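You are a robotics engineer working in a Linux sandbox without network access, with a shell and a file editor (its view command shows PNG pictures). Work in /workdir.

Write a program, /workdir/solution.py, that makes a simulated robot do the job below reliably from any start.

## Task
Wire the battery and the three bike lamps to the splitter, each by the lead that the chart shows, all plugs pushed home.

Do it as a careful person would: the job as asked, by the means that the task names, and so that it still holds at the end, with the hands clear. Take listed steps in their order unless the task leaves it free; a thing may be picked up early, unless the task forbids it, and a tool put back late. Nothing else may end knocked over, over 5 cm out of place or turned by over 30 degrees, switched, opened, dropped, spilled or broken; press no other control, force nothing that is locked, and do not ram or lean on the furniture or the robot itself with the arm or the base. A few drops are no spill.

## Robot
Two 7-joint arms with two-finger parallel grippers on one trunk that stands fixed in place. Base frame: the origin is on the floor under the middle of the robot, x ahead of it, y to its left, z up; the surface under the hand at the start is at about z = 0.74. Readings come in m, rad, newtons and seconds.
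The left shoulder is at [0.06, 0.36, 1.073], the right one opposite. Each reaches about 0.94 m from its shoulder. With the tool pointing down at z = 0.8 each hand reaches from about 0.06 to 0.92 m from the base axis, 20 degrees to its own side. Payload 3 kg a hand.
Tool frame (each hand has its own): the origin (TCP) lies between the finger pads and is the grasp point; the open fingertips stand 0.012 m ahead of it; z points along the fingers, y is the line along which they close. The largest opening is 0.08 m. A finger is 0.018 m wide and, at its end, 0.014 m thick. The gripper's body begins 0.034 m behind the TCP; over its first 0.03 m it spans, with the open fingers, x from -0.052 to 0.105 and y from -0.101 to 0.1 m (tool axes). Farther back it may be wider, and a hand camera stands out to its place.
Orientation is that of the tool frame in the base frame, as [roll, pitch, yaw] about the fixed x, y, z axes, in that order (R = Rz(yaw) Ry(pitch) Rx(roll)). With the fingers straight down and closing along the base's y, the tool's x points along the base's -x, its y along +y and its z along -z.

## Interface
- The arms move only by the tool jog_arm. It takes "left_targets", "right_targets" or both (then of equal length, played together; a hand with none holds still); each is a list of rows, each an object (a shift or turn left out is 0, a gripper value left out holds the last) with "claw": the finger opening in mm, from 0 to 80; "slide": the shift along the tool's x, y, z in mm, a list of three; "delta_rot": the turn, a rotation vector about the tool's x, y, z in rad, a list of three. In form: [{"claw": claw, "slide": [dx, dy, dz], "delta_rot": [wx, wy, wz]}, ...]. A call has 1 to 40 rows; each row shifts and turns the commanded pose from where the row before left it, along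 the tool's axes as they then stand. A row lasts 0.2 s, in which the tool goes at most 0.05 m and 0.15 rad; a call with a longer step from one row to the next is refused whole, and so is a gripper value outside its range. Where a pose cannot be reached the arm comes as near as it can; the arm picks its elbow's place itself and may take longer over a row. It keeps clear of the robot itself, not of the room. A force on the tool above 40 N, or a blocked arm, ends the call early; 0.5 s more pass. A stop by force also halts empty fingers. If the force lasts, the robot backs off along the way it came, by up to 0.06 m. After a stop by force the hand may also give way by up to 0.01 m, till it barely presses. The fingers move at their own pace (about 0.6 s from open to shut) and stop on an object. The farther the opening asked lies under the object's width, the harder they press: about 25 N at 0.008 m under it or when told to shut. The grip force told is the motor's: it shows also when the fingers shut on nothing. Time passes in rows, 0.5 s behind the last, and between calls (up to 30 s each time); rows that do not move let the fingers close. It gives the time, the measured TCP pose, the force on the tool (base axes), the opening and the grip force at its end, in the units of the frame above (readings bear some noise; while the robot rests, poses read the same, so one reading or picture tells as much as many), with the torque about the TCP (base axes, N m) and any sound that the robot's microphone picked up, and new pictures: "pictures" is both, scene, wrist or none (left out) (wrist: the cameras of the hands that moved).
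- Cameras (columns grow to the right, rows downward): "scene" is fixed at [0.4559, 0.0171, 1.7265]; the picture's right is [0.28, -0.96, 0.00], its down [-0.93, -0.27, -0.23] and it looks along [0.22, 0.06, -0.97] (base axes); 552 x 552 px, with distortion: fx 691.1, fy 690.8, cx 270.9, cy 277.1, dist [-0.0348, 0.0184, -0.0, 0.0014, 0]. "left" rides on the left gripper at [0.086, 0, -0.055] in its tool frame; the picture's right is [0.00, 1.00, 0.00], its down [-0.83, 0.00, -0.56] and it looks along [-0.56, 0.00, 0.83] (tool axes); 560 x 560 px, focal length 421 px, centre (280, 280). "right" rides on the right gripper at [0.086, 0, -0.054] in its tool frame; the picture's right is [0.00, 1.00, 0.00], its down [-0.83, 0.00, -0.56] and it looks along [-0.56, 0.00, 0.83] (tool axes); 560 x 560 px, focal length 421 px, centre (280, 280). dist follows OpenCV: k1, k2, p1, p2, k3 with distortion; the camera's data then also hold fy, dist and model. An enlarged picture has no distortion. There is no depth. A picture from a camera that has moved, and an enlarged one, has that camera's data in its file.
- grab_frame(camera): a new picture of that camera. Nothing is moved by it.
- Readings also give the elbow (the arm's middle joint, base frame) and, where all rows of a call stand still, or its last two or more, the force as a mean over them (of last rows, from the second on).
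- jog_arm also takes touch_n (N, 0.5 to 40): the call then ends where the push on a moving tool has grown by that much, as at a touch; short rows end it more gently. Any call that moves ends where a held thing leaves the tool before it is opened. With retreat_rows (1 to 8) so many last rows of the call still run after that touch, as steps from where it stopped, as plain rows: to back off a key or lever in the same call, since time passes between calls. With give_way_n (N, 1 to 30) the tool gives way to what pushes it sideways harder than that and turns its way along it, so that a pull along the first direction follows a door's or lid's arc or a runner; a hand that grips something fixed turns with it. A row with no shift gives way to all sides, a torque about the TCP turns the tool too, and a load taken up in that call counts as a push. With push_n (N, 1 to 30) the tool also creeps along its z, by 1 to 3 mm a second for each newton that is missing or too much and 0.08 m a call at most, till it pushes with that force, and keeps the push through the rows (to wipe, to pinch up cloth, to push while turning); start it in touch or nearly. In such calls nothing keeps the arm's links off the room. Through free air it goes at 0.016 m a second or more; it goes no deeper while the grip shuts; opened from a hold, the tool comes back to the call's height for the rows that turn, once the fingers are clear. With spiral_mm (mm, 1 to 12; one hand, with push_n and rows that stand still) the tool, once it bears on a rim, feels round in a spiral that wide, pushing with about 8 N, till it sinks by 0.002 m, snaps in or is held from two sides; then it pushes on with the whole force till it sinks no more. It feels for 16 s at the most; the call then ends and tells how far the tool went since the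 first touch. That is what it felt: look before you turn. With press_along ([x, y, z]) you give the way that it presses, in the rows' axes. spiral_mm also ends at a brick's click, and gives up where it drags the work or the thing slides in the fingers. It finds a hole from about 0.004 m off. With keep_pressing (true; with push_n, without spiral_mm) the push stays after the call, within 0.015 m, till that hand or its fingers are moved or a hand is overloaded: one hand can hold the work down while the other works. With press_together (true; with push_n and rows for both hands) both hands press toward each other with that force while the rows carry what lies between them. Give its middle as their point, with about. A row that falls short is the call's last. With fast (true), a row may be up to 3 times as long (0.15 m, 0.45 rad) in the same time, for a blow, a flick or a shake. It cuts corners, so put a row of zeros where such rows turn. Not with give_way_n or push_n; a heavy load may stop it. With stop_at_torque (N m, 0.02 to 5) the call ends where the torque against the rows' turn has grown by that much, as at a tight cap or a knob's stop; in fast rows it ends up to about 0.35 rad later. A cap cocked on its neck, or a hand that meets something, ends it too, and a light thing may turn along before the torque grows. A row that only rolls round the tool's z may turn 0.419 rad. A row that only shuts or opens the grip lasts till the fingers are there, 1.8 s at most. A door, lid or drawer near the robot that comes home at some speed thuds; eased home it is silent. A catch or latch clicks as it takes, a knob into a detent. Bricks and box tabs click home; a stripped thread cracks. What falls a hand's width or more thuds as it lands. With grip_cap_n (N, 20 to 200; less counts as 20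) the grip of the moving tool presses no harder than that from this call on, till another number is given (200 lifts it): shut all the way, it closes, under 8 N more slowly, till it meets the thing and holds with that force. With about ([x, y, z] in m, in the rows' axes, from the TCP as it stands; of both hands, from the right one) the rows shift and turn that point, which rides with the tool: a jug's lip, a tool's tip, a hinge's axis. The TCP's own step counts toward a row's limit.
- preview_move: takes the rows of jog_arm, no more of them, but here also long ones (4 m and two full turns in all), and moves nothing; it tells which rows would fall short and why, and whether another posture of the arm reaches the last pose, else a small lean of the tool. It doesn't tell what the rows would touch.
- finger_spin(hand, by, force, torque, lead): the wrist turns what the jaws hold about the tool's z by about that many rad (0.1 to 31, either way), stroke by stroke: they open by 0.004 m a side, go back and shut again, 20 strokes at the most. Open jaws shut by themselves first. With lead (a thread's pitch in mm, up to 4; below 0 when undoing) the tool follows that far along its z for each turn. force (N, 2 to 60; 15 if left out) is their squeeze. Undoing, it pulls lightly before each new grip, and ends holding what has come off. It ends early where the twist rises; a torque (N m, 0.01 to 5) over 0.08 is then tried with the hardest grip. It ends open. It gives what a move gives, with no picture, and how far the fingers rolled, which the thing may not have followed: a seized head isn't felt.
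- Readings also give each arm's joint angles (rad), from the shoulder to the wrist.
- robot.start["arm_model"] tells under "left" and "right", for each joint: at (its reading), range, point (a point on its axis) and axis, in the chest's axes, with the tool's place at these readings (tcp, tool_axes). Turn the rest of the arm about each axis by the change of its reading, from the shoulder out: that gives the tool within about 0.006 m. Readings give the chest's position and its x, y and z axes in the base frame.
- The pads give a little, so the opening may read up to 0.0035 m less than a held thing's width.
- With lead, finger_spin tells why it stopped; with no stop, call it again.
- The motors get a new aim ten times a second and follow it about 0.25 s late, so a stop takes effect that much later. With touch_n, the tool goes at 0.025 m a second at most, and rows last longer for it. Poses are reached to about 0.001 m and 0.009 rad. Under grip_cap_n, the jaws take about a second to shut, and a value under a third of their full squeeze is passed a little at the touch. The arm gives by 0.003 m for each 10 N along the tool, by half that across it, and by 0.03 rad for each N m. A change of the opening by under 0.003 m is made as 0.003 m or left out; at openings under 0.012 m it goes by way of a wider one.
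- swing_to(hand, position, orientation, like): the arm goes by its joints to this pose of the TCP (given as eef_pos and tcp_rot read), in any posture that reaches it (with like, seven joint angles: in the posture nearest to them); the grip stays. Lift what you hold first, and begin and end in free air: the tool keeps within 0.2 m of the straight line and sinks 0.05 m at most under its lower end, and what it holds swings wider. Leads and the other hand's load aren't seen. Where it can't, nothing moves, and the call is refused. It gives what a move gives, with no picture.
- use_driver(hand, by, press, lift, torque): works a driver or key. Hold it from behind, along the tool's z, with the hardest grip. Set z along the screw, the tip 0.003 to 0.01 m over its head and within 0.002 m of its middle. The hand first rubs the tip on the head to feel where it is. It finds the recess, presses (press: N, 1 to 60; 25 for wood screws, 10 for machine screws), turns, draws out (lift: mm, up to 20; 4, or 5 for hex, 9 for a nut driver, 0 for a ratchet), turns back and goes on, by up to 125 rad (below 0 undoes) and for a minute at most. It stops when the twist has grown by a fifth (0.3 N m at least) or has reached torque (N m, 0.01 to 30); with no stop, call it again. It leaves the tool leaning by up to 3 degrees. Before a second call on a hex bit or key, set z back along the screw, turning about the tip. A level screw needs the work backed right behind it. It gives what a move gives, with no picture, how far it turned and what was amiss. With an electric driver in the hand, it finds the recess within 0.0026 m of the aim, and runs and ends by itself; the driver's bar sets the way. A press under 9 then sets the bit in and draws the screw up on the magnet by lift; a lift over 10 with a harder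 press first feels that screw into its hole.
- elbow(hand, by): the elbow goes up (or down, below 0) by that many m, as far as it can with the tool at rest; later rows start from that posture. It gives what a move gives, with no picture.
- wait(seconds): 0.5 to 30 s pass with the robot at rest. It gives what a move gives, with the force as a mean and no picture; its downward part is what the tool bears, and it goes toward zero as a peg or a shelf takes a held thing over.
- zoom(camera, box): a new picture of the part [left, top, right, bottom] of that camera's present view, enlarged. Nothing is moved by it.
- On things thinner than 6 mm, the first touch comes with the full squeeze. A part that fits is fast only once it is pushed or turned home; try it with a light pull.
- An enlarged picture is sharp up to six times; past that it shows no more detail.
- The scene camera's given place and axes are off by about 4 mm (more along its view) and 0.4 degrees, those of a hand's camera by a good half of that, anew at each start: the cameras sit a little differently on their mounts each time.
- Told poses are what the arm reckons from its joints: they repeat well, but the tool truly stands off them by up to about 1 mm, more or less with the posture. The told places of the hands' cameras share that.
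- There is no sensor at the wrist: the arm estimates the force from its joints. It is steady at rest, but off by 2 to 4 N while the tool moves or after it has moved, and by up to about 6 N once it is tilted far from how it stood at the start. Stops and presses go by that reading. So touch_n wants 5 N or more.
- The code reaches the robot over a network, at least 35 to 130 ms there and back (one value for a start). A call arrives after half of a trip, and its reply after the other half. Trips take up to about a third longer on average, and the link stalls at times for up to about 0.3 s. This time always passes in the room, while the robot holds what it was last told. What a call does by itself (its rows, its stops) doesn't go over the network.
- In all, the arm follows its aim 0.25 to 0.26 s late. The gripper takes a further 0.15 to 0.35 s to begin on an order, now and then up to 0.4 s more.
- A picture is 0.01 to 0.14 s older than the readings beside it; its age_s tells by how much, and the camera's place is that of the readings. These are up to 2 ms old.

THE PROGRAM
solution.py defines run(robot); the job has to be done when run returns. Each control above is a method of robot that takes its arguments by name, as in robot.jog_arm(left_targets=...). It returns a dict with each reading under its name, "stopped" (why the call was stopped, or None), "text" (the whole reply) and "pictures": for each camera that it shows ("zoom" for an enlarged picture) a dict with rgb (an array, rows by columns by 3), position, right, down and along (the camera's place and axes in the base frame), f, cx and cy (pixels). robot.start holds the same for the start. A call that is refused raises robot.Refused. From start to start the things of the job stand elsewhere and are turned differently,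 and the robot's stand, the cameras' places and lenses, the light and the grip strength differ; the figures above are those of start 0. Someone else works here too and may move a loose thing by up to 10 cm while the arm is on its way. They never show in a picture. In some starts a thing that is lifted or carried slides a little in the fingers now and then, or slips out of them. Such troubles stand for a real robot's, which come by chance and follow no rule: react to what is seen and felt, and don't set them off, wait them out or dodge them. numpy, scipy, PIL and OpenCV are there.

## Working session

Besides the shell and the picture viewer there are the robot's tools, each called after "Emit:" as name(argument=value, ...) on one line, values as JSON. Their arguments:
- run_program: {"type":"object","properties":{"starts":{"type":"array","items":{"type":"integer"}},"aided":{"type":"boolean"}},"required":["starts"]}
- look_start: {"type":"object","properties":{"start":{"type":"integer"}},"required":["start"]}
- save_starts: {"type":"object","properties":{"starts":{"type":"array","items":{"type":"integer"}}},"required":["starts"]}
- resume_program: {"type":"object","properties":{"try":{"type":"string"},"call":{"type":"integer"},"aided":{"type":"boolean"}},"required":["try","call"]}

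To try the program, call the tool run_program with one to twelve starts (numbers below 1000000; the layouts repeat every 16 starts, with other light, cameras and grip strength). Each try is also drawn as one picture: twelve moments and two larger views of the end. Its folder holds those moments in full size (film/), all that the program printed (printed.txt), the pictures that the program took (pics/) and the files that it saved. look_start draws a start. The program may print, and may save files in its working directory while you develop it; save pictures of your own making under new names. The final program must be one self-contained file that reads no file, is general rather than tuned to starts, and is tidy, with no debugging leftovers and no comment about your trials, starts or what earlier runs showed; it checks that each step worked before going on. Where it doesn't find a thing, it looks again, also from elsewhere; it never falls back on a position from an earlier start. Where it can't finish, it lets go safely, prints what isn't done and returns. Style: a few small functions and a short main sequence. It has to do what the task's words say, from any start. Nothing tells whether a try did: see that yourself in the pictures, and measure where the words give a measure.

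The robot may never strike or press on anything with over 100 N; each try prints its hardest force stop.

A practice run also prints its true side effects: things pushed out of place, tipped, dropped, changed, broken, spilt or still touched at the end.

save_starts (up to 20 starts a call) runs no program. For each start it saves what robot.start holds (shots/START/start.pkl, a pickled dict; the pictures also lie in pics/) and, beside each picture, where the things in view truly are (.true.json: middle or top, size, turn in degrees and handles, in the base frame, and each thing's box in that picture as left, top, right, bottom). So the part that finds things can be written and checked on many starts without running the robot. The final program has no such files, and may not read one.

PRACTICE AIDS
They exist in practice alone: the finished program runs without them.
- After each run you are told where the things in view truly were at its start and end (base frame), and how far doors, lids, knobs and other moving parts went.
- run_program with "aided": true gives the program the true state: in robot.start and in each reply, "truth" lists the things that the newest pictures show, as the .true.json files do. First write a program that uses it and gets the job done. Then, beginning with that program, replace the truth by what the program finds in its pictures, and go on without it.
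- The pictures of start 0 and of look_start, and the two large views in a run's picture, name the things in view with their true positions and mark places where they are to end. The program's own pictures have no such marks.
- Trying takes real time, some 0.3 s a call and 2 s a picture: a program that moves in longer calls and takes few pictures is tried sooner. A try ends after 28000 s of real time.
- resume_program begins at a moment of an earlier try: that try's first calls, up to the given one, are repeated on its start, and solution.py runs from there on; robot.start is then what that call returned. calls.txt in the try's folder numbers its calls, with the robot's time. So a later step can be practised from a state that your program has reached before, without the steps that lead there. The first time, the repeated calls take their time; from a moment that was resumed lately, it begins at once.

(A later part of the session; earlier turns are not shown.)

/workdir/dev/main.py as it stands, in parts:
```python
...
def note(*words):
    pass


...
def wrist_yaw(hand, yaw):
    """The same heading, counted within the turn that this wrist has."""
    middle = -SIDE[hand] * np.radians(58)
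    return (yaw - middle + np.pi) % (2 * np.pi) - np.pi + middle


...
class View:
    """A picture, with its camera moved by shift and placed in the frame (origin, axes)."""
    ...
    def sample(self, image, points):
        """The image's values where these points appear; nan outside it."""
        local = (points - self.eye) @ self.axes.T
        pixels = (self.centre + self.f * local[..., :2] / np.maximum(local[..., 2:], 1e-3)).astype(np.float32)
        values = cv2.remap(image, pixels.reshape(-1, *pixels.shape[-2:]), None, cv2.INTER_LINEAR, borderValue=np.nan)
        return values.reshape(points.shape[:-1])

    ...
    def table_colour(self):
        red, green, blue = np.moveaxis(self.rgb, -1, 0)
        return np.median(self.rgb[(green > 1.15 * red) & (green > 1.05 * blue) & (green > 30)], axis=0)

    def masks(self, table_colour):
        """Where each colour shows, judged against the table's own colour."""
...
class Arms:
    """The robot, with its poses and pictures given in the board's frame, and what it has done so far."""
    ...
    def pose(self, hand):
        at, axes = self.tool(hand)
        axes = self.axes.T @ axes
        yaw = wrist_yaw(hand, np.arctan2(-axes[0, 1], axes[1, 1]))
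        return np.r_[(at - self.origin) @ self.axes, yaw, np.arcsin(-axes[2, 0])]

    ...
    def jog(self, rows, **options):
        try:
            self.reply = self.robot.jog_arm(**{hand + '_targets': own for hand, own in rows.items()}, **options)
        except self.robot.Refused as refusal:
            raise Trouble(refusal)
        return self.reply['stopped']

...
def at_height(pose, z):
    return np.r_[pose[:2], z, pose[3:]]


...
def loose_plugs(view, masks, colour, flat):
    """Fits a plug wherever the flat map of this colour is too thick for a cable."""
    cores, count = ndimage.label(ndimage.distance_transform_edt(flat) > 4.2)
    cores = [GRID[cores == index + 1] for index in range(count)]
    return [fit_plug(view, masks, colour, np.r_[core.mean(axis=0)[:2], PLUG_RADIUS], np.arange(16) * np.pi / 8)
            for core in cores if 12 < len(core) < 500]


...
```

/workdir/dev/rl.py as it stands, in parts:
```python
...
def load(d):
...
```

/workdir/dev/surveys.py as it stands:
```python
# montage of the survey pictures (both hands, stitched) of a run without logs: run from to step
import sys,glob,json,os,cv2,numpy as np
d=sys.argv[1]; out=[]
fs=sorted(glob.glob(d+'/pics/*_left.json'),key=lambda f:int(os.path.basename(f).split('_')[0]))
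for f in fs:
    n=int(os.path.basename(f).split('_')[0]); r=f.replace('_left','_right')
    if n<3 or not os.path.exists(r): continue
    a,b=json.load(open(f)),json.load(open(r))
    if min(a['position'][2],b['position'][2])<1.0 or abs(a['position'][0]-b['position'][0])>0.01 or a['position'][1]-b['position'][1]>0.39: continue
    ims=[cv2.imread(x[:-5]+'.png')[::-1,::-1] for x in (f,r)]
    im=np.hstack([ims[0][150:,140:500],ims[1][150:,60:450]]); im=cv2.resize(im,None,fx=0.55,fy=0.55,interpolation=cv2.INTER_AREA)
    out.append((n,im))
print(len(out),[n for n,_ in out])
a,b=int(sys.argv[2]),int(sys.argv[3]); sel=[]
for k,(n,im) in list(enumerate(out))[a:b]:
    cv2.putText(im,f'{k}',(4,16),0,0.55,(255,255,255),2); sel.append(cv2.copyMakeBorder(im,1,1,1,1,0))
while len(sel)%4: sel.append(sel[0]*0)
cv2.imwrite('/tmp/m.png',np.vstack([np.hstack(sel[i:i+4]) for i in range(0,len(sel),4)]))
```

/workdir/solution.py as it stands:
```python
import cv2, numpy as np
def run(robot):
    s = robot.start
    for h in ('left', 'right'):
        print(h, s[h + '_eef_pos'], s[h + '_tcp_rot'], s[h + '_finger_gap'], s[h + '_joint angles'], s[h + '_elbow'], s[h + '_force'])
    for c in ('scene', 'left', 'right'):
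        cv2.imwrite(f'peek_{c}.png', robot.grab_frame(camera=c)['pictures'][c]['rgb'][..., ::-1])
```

Emit:
resume_program(try="041_start105", call=100)

```text
start 105: the program ran to its end; ended at 251 s after 3 calls; force stops 0; side effects: ls yellow lead a on the floor; ls yellow lead b on the floor; ls blue lead is still touched; ls red lead is still touched; picture: runs/043_start105/film.png
truly, at the start (base frame, m): blue lead middle [0.584, -0.057, 0.743]; blue plug middle [0.566, 0.143, 0.747], turned 17.0 degrees; blue plug middle [0.581, -0.258, 0.746], turned -178.0 degrees; red lead middle [0.575, 0.049, 0.744]; red plug middle [0.583, 0.25, 0.746], turned 0.0 degrees; red plug middle [0.548, -0.15, 0.746], turned 166.0 degrees; white lead middle [0.495, -0.089, 0.743]; white plug middle [0.527, 0.11, 0.746], turned -15.0 degrees; white plug middle [0.478, -0.29, 0.746], turned 175.0 degrees; yellow lead middle [0.488, 0.03, 0.743]; yellow plug middle [0.52, 0.229, 0.747], turned -9.0 degrees; yellow plug middle [0.457, -0.17, 0.747], turned 171.0 degrees; pedal platform middle [0.627, 0.41, 0.81], turned -90.0 degrees; spindle nut middle [0.544, 0.44, 0.763], turned -90.0 degrees
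truly, at the end (base frame, m): blue lead middle [0.491, -0.057, 0.751]; blue plug middle [0.487, 0.142, 0.748], turned 171.0 degrees; blue plug middle [0.489, -0.259, 0.747], turned -2.0 degrees; red lead middle [0.478, 0.049, 0.754]; red plug middle [0.399, 0.217, 0.747], turned -129.0 degrees; red plug middle [0.466, -0.146, 0.747], turned -16.0 degrees; white lead middle [0.425, -0.045, 0.743]; white plug middle [0.421, 0.156, 0.747], turned 0.0 degrees; white plug middle [0.424, -0.247, 0.747], turned 178.0 degrees; yellow lead middle [0.329, -0.237, 0.4]; yellow plug middle [0.326, -0.308, 0.22], turned 121.0 degrees; yellow plug middle [0.275, -0.11, 0.535], turned -40.0 degrees; wiring chart middle [0.801, -0.035, 0.873], turned -86.0 degrees; orange t-shirt middle [0.527, -0.628, 0.742], its own corners (two of the hem, then the upper outer ends) [[0.759, -0.794, 0.742], [0.759, -0.461, 0.742], [0.412, -0.375, 0.743], [0.412, -0.88, 0.743]], the middle of its top edge [0.324, -0.628, 0.742], 100% lying open; pedal platform middle [0.627, 0.41, 0.81], turned -90.0 degrees
left [0.4915, 0.058, 0.768] [-3.14, 0.002, -1.572] 0.0032 [1.353, 0.679, -0.661, 2.208, 0.857, 0.532, 1.595] [0.163, 0.128, 1.2778] [-0.3, 0.8, -0.2]
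right [0.3912, -0.5198, 1.0402] [-3.136, 0.0, 3.136] 0.0 [-1.084, -0.637, 0.611, 2.66, 0.396, 1.058, -0.768] [0.039, -0.2199, 1.367] [-0.1, -0.3, 0.7]
```

Emit:
resume_program(try="041_start105", call=99)

```text
start 105: the program ran to its end; ended at 247 s after 3 calls; force stops 0; side effects: ls blue lead is still touched; ls red lead is still touched; picture: runs/044_start105/film.png
truly, at the start (base frame, m): blue lead middle [0.584, -0.057, 0.743]; blue plug middle [0.566, 0.143, 0.747], turned 17.0 degrees; blue plug middle [0.581, -0.258, 0.746], turned -178.0 degrees; red lead middle [0.575, 0.049, 0.744]; red plug middle [0.583, 0.25, 0.746], turned 0.0 degrees; red plug middle [0.548, -0.15, 0.746], turned 166.0 degrees; white lead middle [0.495, -0.089, 0.743]; white plug middle [0.527, 0.11, 0.746], turned -15.0 degrees; white plug middle [0.478, -0.29, 0.746], turned 175.0 degrees; yellow lead middle [0.488, 0.03, 0.743]; yellow plug middle [0.52, 0.229, 0.747], turned -9.0 degrees; yellow plug middle [0.457, -0.17, 0.747], turned 171.0 degrees; pedal platform middle [0.627, 0.41, 0.81], turned -90.0 degrees; spindle nut middle [0.544, 0.44, 0.763], turned -90.0 degrees
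truly, at the end (base frame, m): blue lead middle [0.469, -0.103, 0.746]; blue plug middle [0.461, 0.098, 0.747], turned 173.0 degrees; blue plug middle [0.5, -0.301, 0.747], turned 14.0 degrees; red lead middle [0.457, 0.006, 0.749]; red plug middle [0.445, 0.207, 0.747], turned -176.0 degrees; red plug middle [0.453, -0.195, 0.747], turned -5.0 degrees; white lead middle [0.425, -0.045, 0.743]; white plug middle [0.421, 0.156, 0.747], turned 0.0 degrees; white plug middle [0.424, -0.247, 0.747], turned 178.0 degrees; yellow lead middle [0.39, 0.001, 0.743]; yellow plug middle [0.386, 0.203, 0.747], turned 0.0 degrees; yellow plug middle [0.389, -0.2, 0.747], turned 179.0 degrees; wiring chart middle [0.801, -0.035, 0.873], turned -86.0 degrees; orange t-shirt middle [0.527, -0.628, 0.742], its own corners (two of the hem, then the upper outer ends) [[0.759, -0.794, 0.742], [0.759, -0.461, 0.742], [0.412, -0.375, 0.743], [0.412, -0.88, 0.743]], the middle of its top edge [0.324, -0.628, 0.742], 100% lying open; pedal platform middle [0.627, 0.41, 0.81], turned -90.0 degrees
left [0.4589, 0.0123, 0.7535] [-3.14, 0.0, -1.49] 0.0032 [1.307, 0.661, -0.511, 2.199, 0.749, 0.456, 1.847] [0.164, 0.1279, 1.2782] [1.6, 0.5, 1.2]
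right [0.3913, -0.5198, 1.04] [-3.136, 0.0, 3.136] 0.0 [-1.084, -0.637, 0.611, 2.66, 0.396, 1.058, -0.768] [0.0389, -0.22, 1.3669] [-0.2, -0.4, 0.6]
```

Emit:
resume_program(try="041_start105", call=97)

```text
start 105: the program ran to its end; ended at 245 s after 3 calls; force stops 0; side effects: none; picture: runs/045_start105/film.png
truly, at the start (base frame, m): blue lead middle [0.584, -0.057, 0.743]; blue plug middle [0.566, 0.143, 0.747], turned 17.0 degrees; blue plug middle [0.581, -0.258, 0.746], turned -178.0 degrees; red lead middle [0.575, 0.049, 0.744]; red plug middle [0.583, 0.25, 0.746], turned 0.0 degrees; red plug middle [0.548, -0.15, 0.746], turned 166.0 degrees; white lead middle [0.495, -0.089, 0.743]; white plug middle [0.527, 0.11, 0.746], turned -15.0 degrees; white plug middle [0.478, -0.29, 0.746], turned 175.0 degrees; yellow lead middle [0.488, 0.03, 0.743]; yellow plug middle [0.52, 0.229, 0.747], turned -9.0 degrees; yellow plug middle [0.457, -0.17, 0.747], turned 171.0 degrees; pedal platform middle [0.627, 0.41, 0.81], turned -90.0 degrees; spindle nut middle [0.544, 0.44, 0.763], turned -90.0 degrees
truly, at the end (base frame, m): blue lead middle [0.468, -0.102, 0.746]; blue plug middle [0.461, 0.098, 0.747], turned 175.0 degrees; blue plug middle [0.499, -0.3, 0.746], turned 16.0 degrees; red lead middle [0.457, 0.007, 0.748]; red plug middle [0.445, 0.208, 0.747], turned -176.0 degrees; red plug middle [0.454, -0.195, 0.747], turned -5.0 degrees; white lead middle [0.425, -0.045, 0.743]; white plug middle [0.421, 0.156, 0.747], turned 0.0 degrees; white plug middle [0.424, -0.247, 0.747], turned 178.0 degrees; yellow lead middle [0.39, 0.001, 0.743]; yellow plug middle [0.386, 0.203, 0.747], turned 0.0 degrees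; yellow plug middle [0.389, -0.2, 0.747], turned 179.0 degrees; wiring chart middle [0.801, -0.035, 0.873], turned -86.0 degrees; orange t-shirt middle [0.527, -0.628, 0.742], its own corners (two of the hem, then the upper outer ends) [[0.759, -0.794, 0.742], [0.759, -0.461, 0.742], [0.412, -0.375, 0.743], [0.412, -0.88, 0.743]], the middle of its top edge [0.324, -0.628, 0.742], 100% lying open; pedal platform middle [0.627, 0.41, 0.81], turned -90.0 degrees
left [0.4588, 0.0123, 0.7524] [-3.142, 0.0, -1.49] 0.0115 [1.306, 0.663, -0.51, 2.197, 0.75, 0.456, 1.845] [0.165, 0.128, 1.2768] [0.9, 0.2, 1.1]
right [0.3912, -0.5198, 1.0402] [-3.136, 0.0, 3.136] 0.0 [-1.084, -0.637, 0.611, 2.66, 0.396, 1.058, -0.768] [0.039, -0.2199, 1.367] [-0.3, -0.6, 0.5]
```

```bash
cd /workdir && cat > dev/re105.py <<'EOF'

def _run(robot):
    arms = Arms(robot); arms.origin = np.array([0.612, -0.0207, 0.740]); hand = 'left'
    start = arms.pose(hand); overhang = 0.086
    x, y = -0.121, 0.0787 + overhang
    height = 0.055 + overhang
    above = np.array([x, y - 0.025, height, wrist_yaw(hand, np.pi / 2), 0])
    down = np.array([x, y - overhang, 0.028, above[3], 0])
    rows = arms.rows(hand, [at_height(start, height), above, down], 0.025)
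    for k in range(0, len(rows), 2):
        arms.jog({hand: rows[k:k + 2]}, pictures='scene')
        cv2.imwrite(f'step{k:02d}_scene.png', arms.reply['pictures']['scene']['rgb'][..., ::-1])
        note(k, arms.pose(hand)[:3] * 1000, *[t['name'][0] + str(np.round((np.array(t['centre']) - arms.origin) * 1000).astype(int)) for t in arms.reply['truth'] if 'plug' in t['name']])
EOF
cat dev/main.py dev/dbg.py dev/re105.py > solution.py
cat > dev/off.py <<'EOF'
# offline perception on the pictures of a run without logs
import json, cv2, numpy as np, sys
sys.path.insert(0, '/workdir/dev')
import main as M
def picture(f):
    j = json.load(open(f + '.json')); j = {k: np.array(v) if isinstance(v, list) else v for k, v in j.items()}
    j['rgb'] = cv2.imread(f + '.png')[..., ::-1].copy(); return j
def view(f, origin): return M.View(picture(f), np.array(origin), np.eye(3), np.zeros(3))
EOF
python - <<'EOF'
import sys; sys.path.insert(0,'dev')
from off import *
o=(0.612,-0.0207,0.740); out=[]
for n in ('103','104','116','117','123','125'):
    v=view(f'runs/041_start105/pics/{n}_left',o); tc=v.table_colour(); m=v.masks(tc)
    flat=v.sample(m['blue'],M.GRID)>0.5
    print(n,tc,[(np.round(p.at*1000),round(np.degrees(p.heading)),round(s,2)) for p,s in M.loose_plugs(v,m,'blue',flat)])
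    loc=(np.array([-0.151,0.119,0.007])-v.eye)@v.axes.T; c=(v.centre+v.f*loc[:2]/loc[2]).astype(int)
    crop=lambda im: cv2.resize(im[c[1]-25:c[1]+25,c[0]-45:c[0]+45][::-1,::-1],None,fx=5,fy=5,interpolation=cv2.INTER_NEAREST)
    mk=np.dstack([m['blue']*255+m['white']*200,m['white']*200+m['table']*70,m['red']*255+m['white']*200]).clip(0,255).astype(np.uint8)
    out.append(np.hstack([crop(v.rgb[...,::-1].astype(np.uint8)),crop(mk)]))
cv2.imwrite('/tmp/m.png',np.hstack([np.vstack(out[:3]),np.vstack(out[3:])])[:, :])
EOF
```

```text
103 [76. 97. 76.] []
104 [78. 99. 78.] []
116 [70. 89. 70.] []
117 [78. 98. 77.] [(array([-152.,  115.,    6.]), 82, np.float32(0.48))]
123 [74. 93. 73.] [(array([-149.,  115.,    6.]), 86, np.float32(0.48))]
125 [ 86. 108.  85.] []
```

Emit:
resume_program(try="041_start105", call=99, aided=true)

```text
start 105: the program ran to its end; ended at 256 s after 9 calls; force stops 0; side effects: ls blue lead is still touched; ls red lead is still touched; picture: runs/046_start105/film.png
truly, at the start (base frame, m): blue lead middle [0.584, -0.057, 0.743]; blue plug middle [0.566, 0.143, 0.747], turned 17.0 degrees; blue plug middle [0.581, -0.258, 0.746], turned -178.0 degrees; red lead middle [0.575, 0.049, 0.744]; red plug middle [0.583, 0.25, 0.746], turned 0.0 degrees; red plug middle [0.548, -0.15, 0.746], turned 166.0 degrees; white lead middle [0.495, -0.089, 0.743]; white plug middle [0.527, 0.11, 0.746], turned -15.0 degrees; white plug middle [0.478, -0.29, 0.746], turned 175.0 degrees; yellow lead middle [0.488, 0.03, 0.743]; yellow plug middle [0.52, 0.229, 0.747], turned -9.0 degrees; yellow plug middle [0.457, -0.17, 0.747], turned 171.0 degrees; pedal platform middle [0.627, 0.41, 0.81], turned -90.0 degrees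; spindle nut middle [0.544, 0.44, 0.763], turned -90.0 degrees
truly, at the end (base frame, m): blue lead middle [0.495, -0.058, 0.753]; blue plug middle [0.481, 0.142, 0.749], turned 113.0 degrees; blue plug middle [0.49, -0.259, 0.747], turned 178.0 degrees; red lead middle [0.489, 0.053, 0.751]; red plug middle [0.467, 0.252, 0.747], turned -171.0 degrees; red plug middle [0.468, -0.142, 0.747], turned -20.0 degrees; white lead middle [0.425, -0.045, 0.743]; white plug middle [0.421, 0.156, 0.747], turned 0.0 degrees; white plug middle [0.424, -0.247, 0.747], turned 178.0 degrees; yellow lead middle [0.39, 0.001, 0.743]; yellow plug middle [0.386, 0.203, 0.747], turned 0.0 degrees; yellow plug middle [0.389, -0.2, 0.747], turned 179.0 degrees; wiring chart middle [0.801, -0.035, 0.873], turned -86.0 degrees; orange t-shirt middle [0.527, -0.628, 0.742], its own corners (two of the hem, then the upper outer ends) [[0.759, -0.794, 0.742], [0.759, -0.461, 0.742], [0.412, -0.375, 0.743], [0.412, -0.88, 0.743]], the middle of its top edge [0.324, -0.628, 0.742], 100% lying open; pedal platform middle [0.627, 0.41, 0.81], turned -90.0 degrees; spindle nut middle [0.544, 0.44, 0.763], turned -90.0 degrees
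```

```bash
cd /workdir && cp dev/final_v4.py solution.py; cat runs/046_start105/notes.txt
```

```text
[248s #1] 0 [-152.8   33.    55. ] b[-157  108   15] b[-110 -278    7] r[-165  223    7] r[-157 -170    8] w[-191  177    7] w[-188 -226    7] y[-226  224    7] y[-223 -179    7]
[248s #2] 2 [-152.7   34.1   98.6] b[-164   99   46] b[-109 -266    7] r[-162  209   12] r[-155 -155   11] w[-191  177    7] w[-188 -226    7] y[-226  224    7] y[-223 -179    7]
[250s #3] 4 [-153.    33.   140.6] b[-163   97   87] b[-110 -245    7] r[-145  182   16] r[-148 -131   16] w[-191  177    7] w[-188 -226    7] y[-226  224    7] y[-223 -179    7]
[251s #4] 6 [-140.7   75.5  140.6] b[-144  142   89] b[-114 -206    7] r[-142  223   17] r[-144  -89   16] w[-191  177    7] w[-188 -226    7] y[-226  224    7] y[-223 -179    7]
[252s #5] 8 [-127.7  118.1  141.1] b[-127  186   90] b[-115 -164    7] r[-143  264   17] r[-137  -46   15] w[-191  177    7] w[-188 -226    7] y[-226  224    7] y[-223 -179    7]
[253s #6] 10 [-120.8  129.9  121.8] b[-127  193   67] b[-115 -157    7] r[-148  287   13] r[-136  -45   12] w[-191  177    7] w[-188 -226    7] y[-226  224    7] y[-223 -179    7]
[254s #7] 12 [-120.6  109.1   84.2] b[-132  168   27] b[-118 -187    7] r[-148  290   12] r[-139  -80    8] w[-191  177    7] w[-188 -226    7] y[-226  224    7] y[-223 -179    7]
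[255s #8] 14 [-120.4   89.3   46.6] b[-131  168   12] b[-121 -223    7] r[-146  280    7] r[-143 -109    7] w[-191  177    7] w[-188 -226    7] y[-226  224    7] y[-223 -179    7]
[256s #9] 16 [-120.1   78.8   28. ] b[-131  163    9] b[-122 -238    7] r[-145  273    7] r[-144 -121    7] w[-191  177    7] w[-188 -226    7] y[-226  224    7] y[-223 -179    7]
```

View /tmp/m.png

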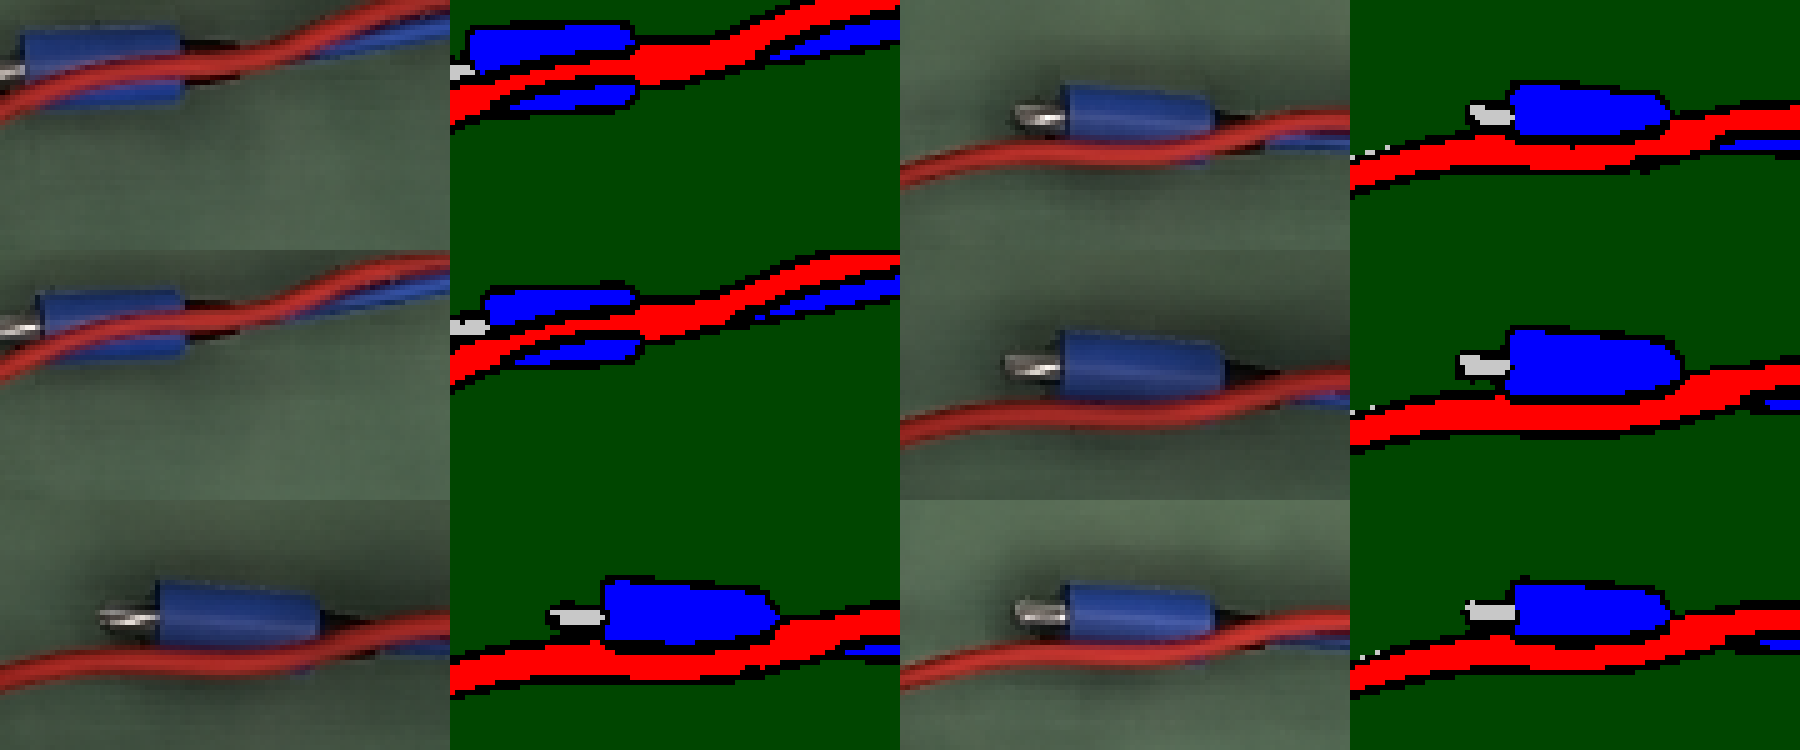

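```bash
cd /workdir && python dev/surveys.py runs/041_start105 0 24
```

```text
36 [3, 18, 31, 45, 54, 66, 73, 85, 92, 103, 116, 123, 136, 148, 159, 173, 184, 196, 203, 215, 227, 239, 251, 263, 275, 287, 301, 309, 326, 342, 357, 369, 386, 402, 417, 469]
```

View /tmp/m.png

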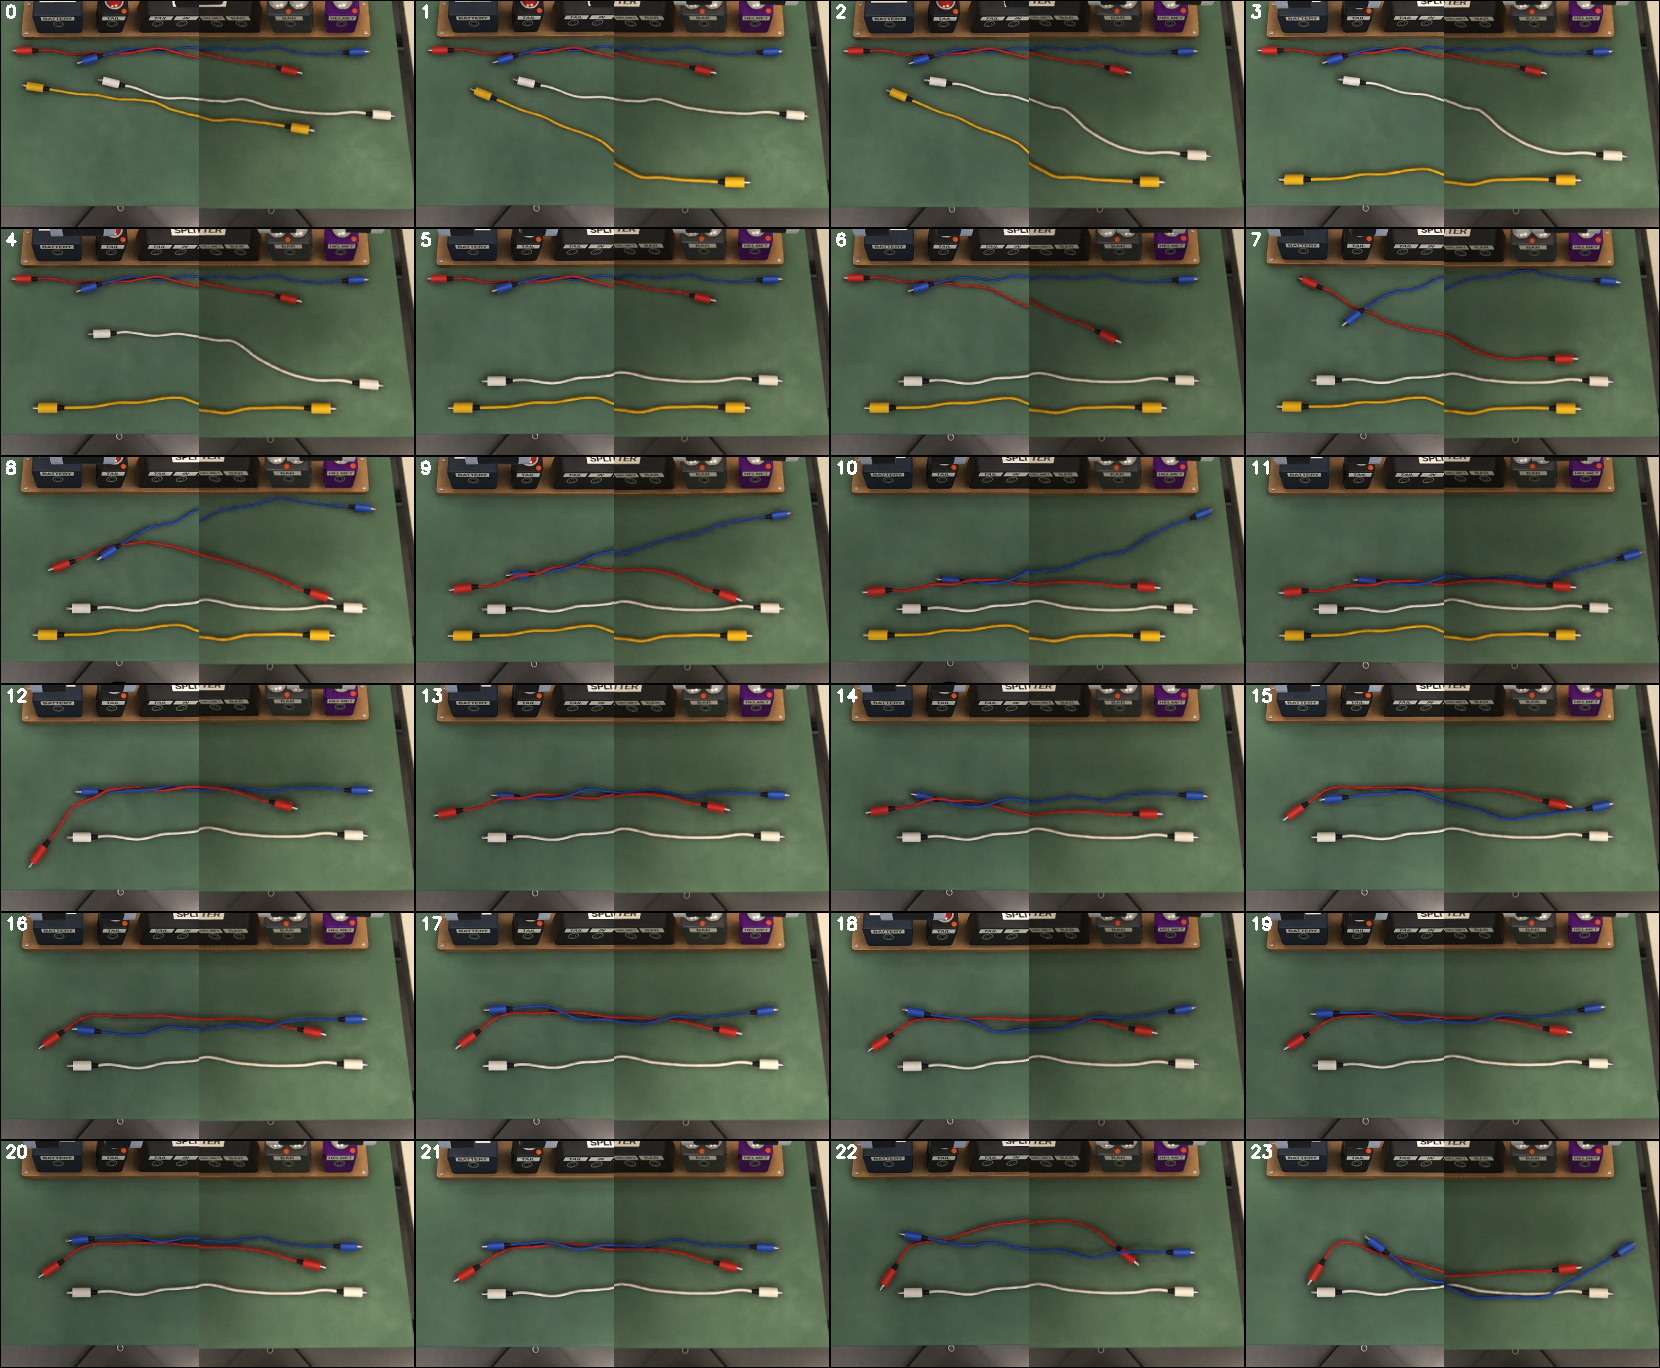

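```bash
cd /workdir && ls -d runs/*_start{9,25,41,57,73,89} 2>/dev/null; python dev/surveys.py runs/036_start89 4 16; cp /tmp/m.png /tmp/a.png; python dev/surveys.py runs/033_start73 4 16; python -c "
import cv2,numpy as np
cv2.imwrite('/tmp/m.png',np.vstack([cv2.imread('/tmp/a.png'),cv2.imread('/tmp/m.png')]))"; for d in runs/03[36]_* runs/041_*; do echo -n "$(basename $d):$(wc -l < $d/calls.txt) "; done; echo; grep -h -m1 -o "front[^ ]* [-0-9.]*" runs/033_*/notes.txt | head
```

```text
runs/004_start9
runs/012_start25
runs/017_start57
runs/018_start57
runs/019_start57
runs/020_start57
runs/021_start57
runs/022_start57
runs/023_start57
runs/026_start57
runs/033_start73
runs/036_start89
21 [4, 17, 31, 44, 53, 65, 72, 84, 91, 102, 115, 121, 137, 153, 170, 186, 201, 216, 232, 247, 316]
26 [3, 18, 32, 45, 54, 67, 73, 84, 91, 102, 109, 122, 133, 143, 156, 168, 179, 195, 210, 226, 241, 256, 271, 286, 301, 369]
033_start72:285 033_start73:319 033_start74:255 033_start75:263 033_start76:270 033_start77:281 033_start78:265 033_start79:258 033_start82:344 033_start83:331 036_start80:279 036_start81:267 036_start84:266 036_start85:268 036_start86:261 036_start87:287 036_start88:282 036_start89:269 036_start90:260 036_start91:273 036_start98:296 036_start99:278 041_start100:285 041_start101:275 041_start102:261 041_start103:294 041_start104:281 041_start105:414 041_start92:275 041_start93:269 041_start94:281 041_start95:255 041_start96:284 041_start97:273 
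```

View /tmp/m.png

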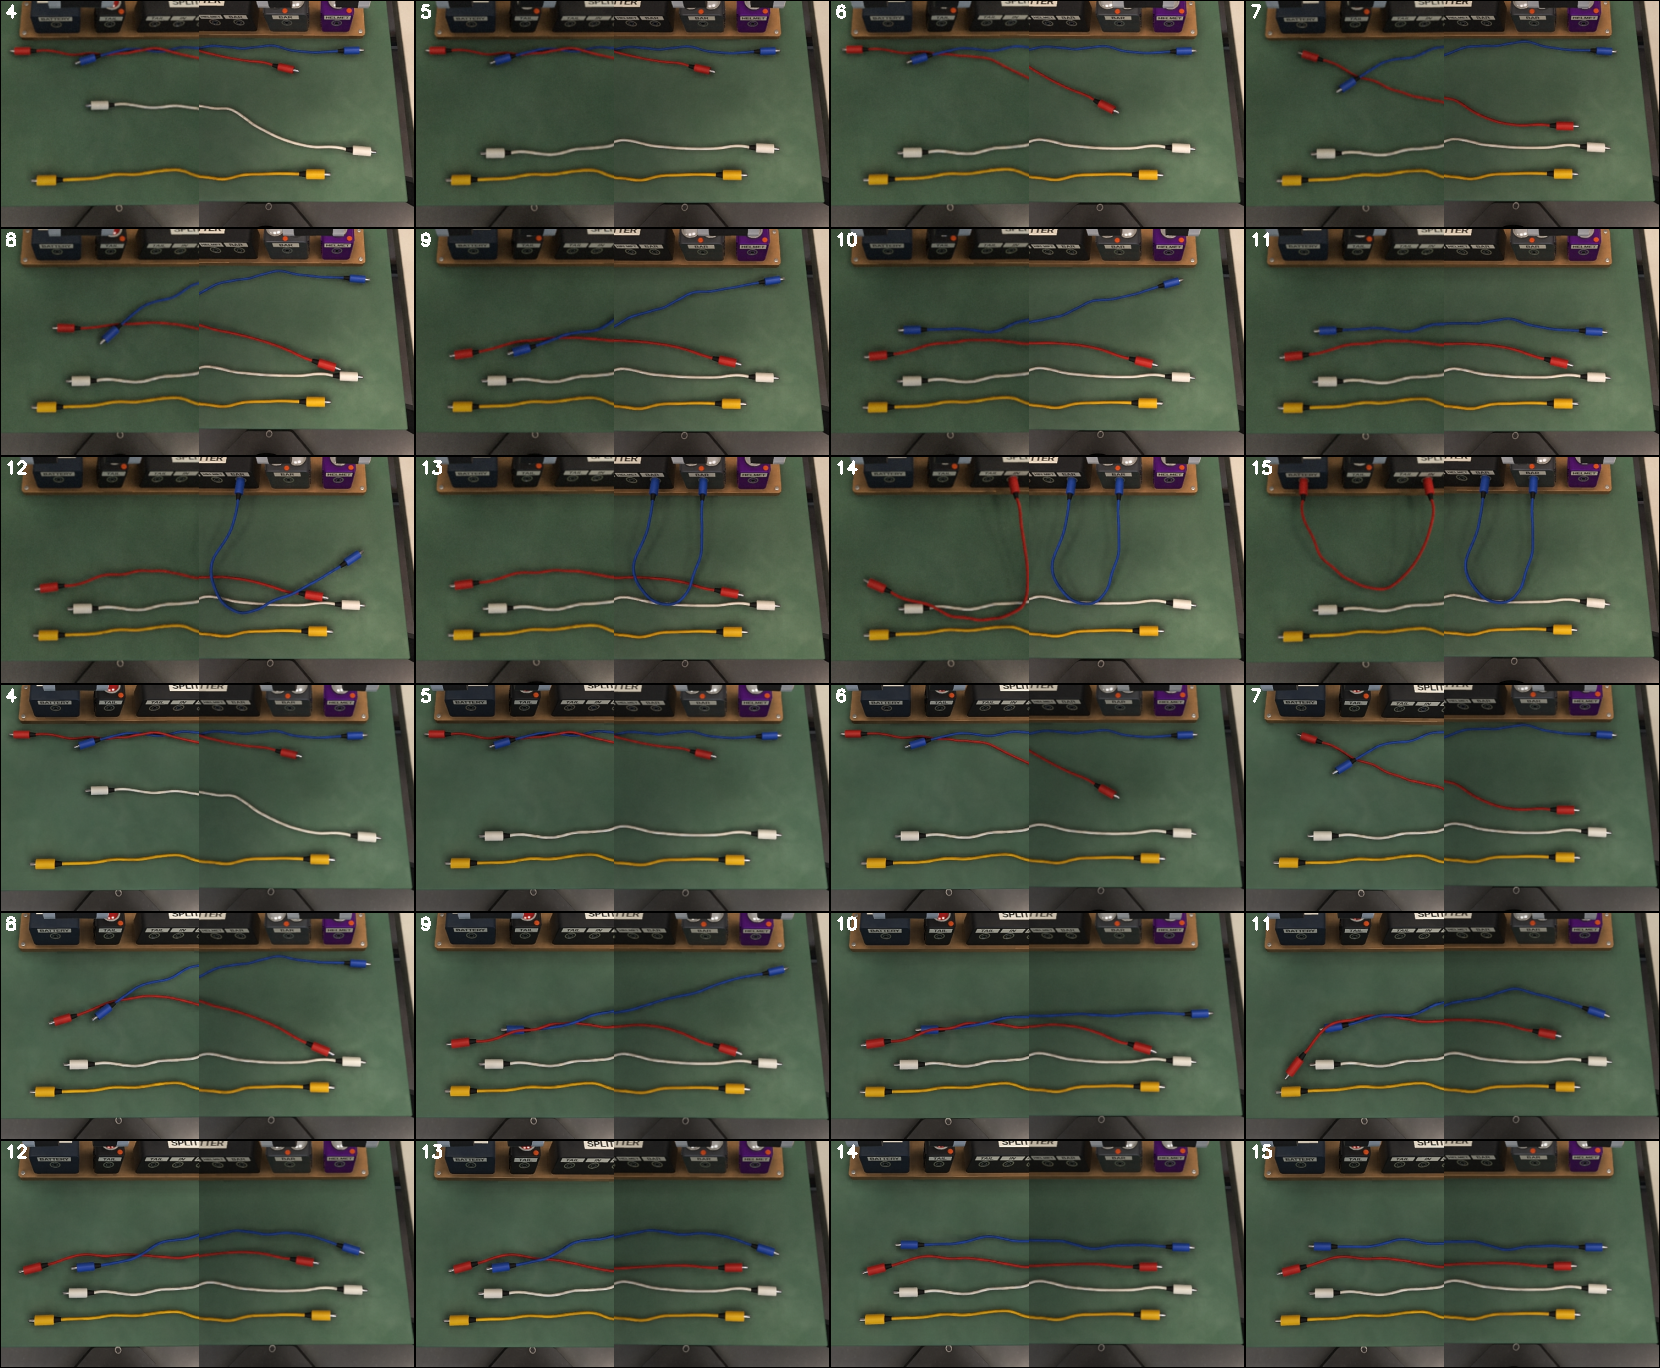

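```bash
cd /workdir && ls shots | head -3 && cat > dev/reach.py <<'EOF'
import pickle, numpy as np, glob
from scipy.spatial.transform import Rotation as R
from scipy.optimize import least_squares
s = pickle.load(open(sorted(glob.glob('shots/*/start.pkl'))[0], 'rb'))
m = s['arm_model']['right']; print({k: (v if k != 'joints' else len(v)) for k, v in m.items()} if isinstance(m, dict) else m)
J = m['joints']
def fk(q):
    p, A = np.array(m['tcp']), np.array(m['tool_axes']).T
    for j, a in list(zip(J, q))[::-1]:
        r = R.from_rotvec(np.array(j['axis']) * (a - j['at'])).as_matrix(); c = np.array(j['point'])
        p, A = c + r @ (p - c), r @ A
    return p + (0, 0, 1.073), A
lo, hi = np.array([j['range'] for j in J]).T; q0 = np.array([j['at'] for j in J])
print(fk(q0), lo, hi)
for z in (0.76, 0.9, 1.05, 1.12, 1.16, 1.2):
    best = None; q = q0
    for d in np.arange(0.55, 0.95, 0.01):
        tgt = np.array([0.06 + d * 0.7, -0.36 + d * 0.714, z])
        Rt = R.from_euler('yz', [np.pi, -np.pi / 2]).as_matrix()
        def res(q):
            p, A = fk(q); return np.r_[p - tgt, 0.3 * R.from_matrix(Rt.T @ A).as_rotvec()]
        r = least_squares(res, np.clip(q, lo + 1e-3, hi - 1e-3), bounds=(lo, hi)); q = r.x
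        if np.linalg.norm(r.fun) < 0.001: best = d
    print(z, best)
EOF
python dev/reach.py; grep -E "move|trouble" runs/033_start73/notes.txt | sed -n 7,17p; grep -E "map (9|10|11|12|13) " runs/033_start73/notes.txt
```

```text
0
1
10
{'at': [0.19967, -0.06789, 0.08657, 2.23228, 0.00681, 0.97826, 0.28135], 'range': [[-2.86234, 2.86234], [-1.72788, 1.72788], [-2.86234, 2.86234], [0.10472, 3.03687], [-2.86234, 2.86234], [-0.57596, 3.12414], [-3.64774, 2.07694]], 'point': [[0.06, -0.36, 0.0], [0.06, -0.36, 0.0], [0.039, -0.3643, 0.3153], [0.1179, -0.341, 0.3209], [0.4678, -0.239, 0.1744], [0.4678, -0.239, 0.1744], [0.5522, -0.2146, 0.0673]], 'axis': [[0.0, 0.0, 1.0], [-0.1983, 0.9801, 0.0], [-0.0666, -0.0135, 0.9977], [-0.2821, 0.9594, -0.0059], [0.7961, 0.2307, -0.5595], [-0.2785, 0.9604, -0.0003], [-0.0011, -0.0006, -1.0]], 'slides': [False, False, False, False, False, False, False], 'tcp': [0.5521, -0.2146, -0.0327], 'tool_axes': [[-1.0, -0.0009, 0.0011], [-0.0009, 1.0, -0.0006], [-0.0011, -0.0006, -1.0]]}
[134s #52] move carry_plug L c=-0.08 r(-127,-114,-119) at(-126,-112,-119) to(-156,-176)
[156s #61] move rake L c=0.02 r(-38,201,71) at(-20,194,0) to(-110,180)
[173s #66] move carry_plug R c=-0.08 r(-126,202,106) at(-125,200,106) to(-156,224)
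[197s #76] move rake R c=0.08 b(-44,-247,-77) at(-23,-239,0) to(-110,-222)
[216s #82] move carry_cable L c=0.12 b(-137,158,?) at(-131,66,103) to(-121,176)
[240s #92] move carry_plug R c=-0.08 r(-193,221,143) at(-192,219,143) to(-156,241)
[264s #101] move carry_plug R c=-0.08 r(-147,-156,-100) at(-147,-154,-100) to(-156,-176)
[284s #110] move carry_plug L c=0.09 b(-154,167,98) at(-153,165,98) to(-121,176)
[308s #121] move carry_plug L c=0.07 b(-122,176,90) at(-122,174,80) to(-121,176)
[331s #132] move carry_cable R c=0.13 b(-123,180,90) at(-116,76,106) to(-121,176)
[356s #142] move plug_in R c=-0.04 b(-98,182,36) at(-100,181,36) to(0,-57)
[197s #76] map 9 r(-169,-169,-106) r(-161,227,96) y(-221,-180,-91) y(-226,224,90) b(-44,-247,-77) b(-140,158,?) w(-187,-228,-95) w(-190,178,90)
[216s #82] map 10 r(-169,-170,-107) r(-160,226,97) y(-222,-180,-92) y(-226,223,91) b(-118,-258,-89) b(-137,158,?) w(-189,-228,-92) w(-190,177,91)
[240s #92] map 11 r(-148,-154,-101) r(-193,221,143) y(-222,-180,-91) y(-226,224,92) b(-116,-229,-110) b(-138,164,99) w(-187,-228,-95) w(-191,178,91)
[264s #101] map 12 r(-147,-156,-100) r(-156,245,105) y(-222,-179,-92) y(-226,224,91) b(-130,-227,-108) b(-154,166,96) w(-188,-227,-95) w(-191,178,91)
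[284s #110] map 13 r(-156,-179,-90) r(-154,223,106) y(-223,-180,-92) y(-226,224,92) b(-130,-227,-109) b(-154,167,98) w(-188,-228,-95) w(-191,178,91)Traceback (most recent call last):
  File "/workdir/dev/reach.py", line 6, in <module>
    J = m['joints']
        ~^^^^^^^^^^
KeyError: 'joints'
```

```bash
cd /workdir && python - <<'EOF'
s=open('dev/reach.py').read()
s=s.replace("; print({k: (v if k != 'joints' else len(v)) for k, v in m.items()} if isinstance(m, dict) else m)","")
s=s.replace("J = m['joints']","J = [{k: m[k][i] for k in ('at', 'range', 'point', 'axis')} for i in range(7)]").replace("print(fk(q0), lo, hi)\n","")
open('dev/reach.py','w').write(s)
EOF
python dev/reach.py; for d in runs/033_*/notes.txt runs/027_*/notes.txt runs/017_*/notes.txt; do grep -H -E "move .*\?\)" $d | cut -c6-140; done; echo; cat runs/033_*/notes.txt runs/027_*/notes.txt | grep -o -E "move carry_cable . c=[-0-9.]*" | sort | uniq -c | sort -k5 | tail -22 | awk '{printf "%s:%s ", $5, $1}'
```

```text
0.76 0.7900000000000003
0.9 0.7900000000000003
1.05 0.7700000000000002
1.12 0.7500000000000002
1.16 0.7300000000000002
1.2 0.7100000000000002
033_start73/notes.txt:[216s #82] move carry_cable L c=0.12 b(-137,158,?) at(-131,66,103) to(-121,176)

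c=-0.00:1 c=-0.01:1 c=-0.04:1 c=-0.07:1 c=-0.13:1 c=-0.15:2 c=0.06:3 c=0.08:1 c=0.10:1 c=0.10:1 c=0.12:1 c=0.13:1 c=0.20:1 c=0.25:1 grep: runs/027_*/notes.txt: No such file or directory
grep: runs/017_*/notes.txt: No such file or directory
cat: 'runs/027_*/notes.txt': No such file or directory
```

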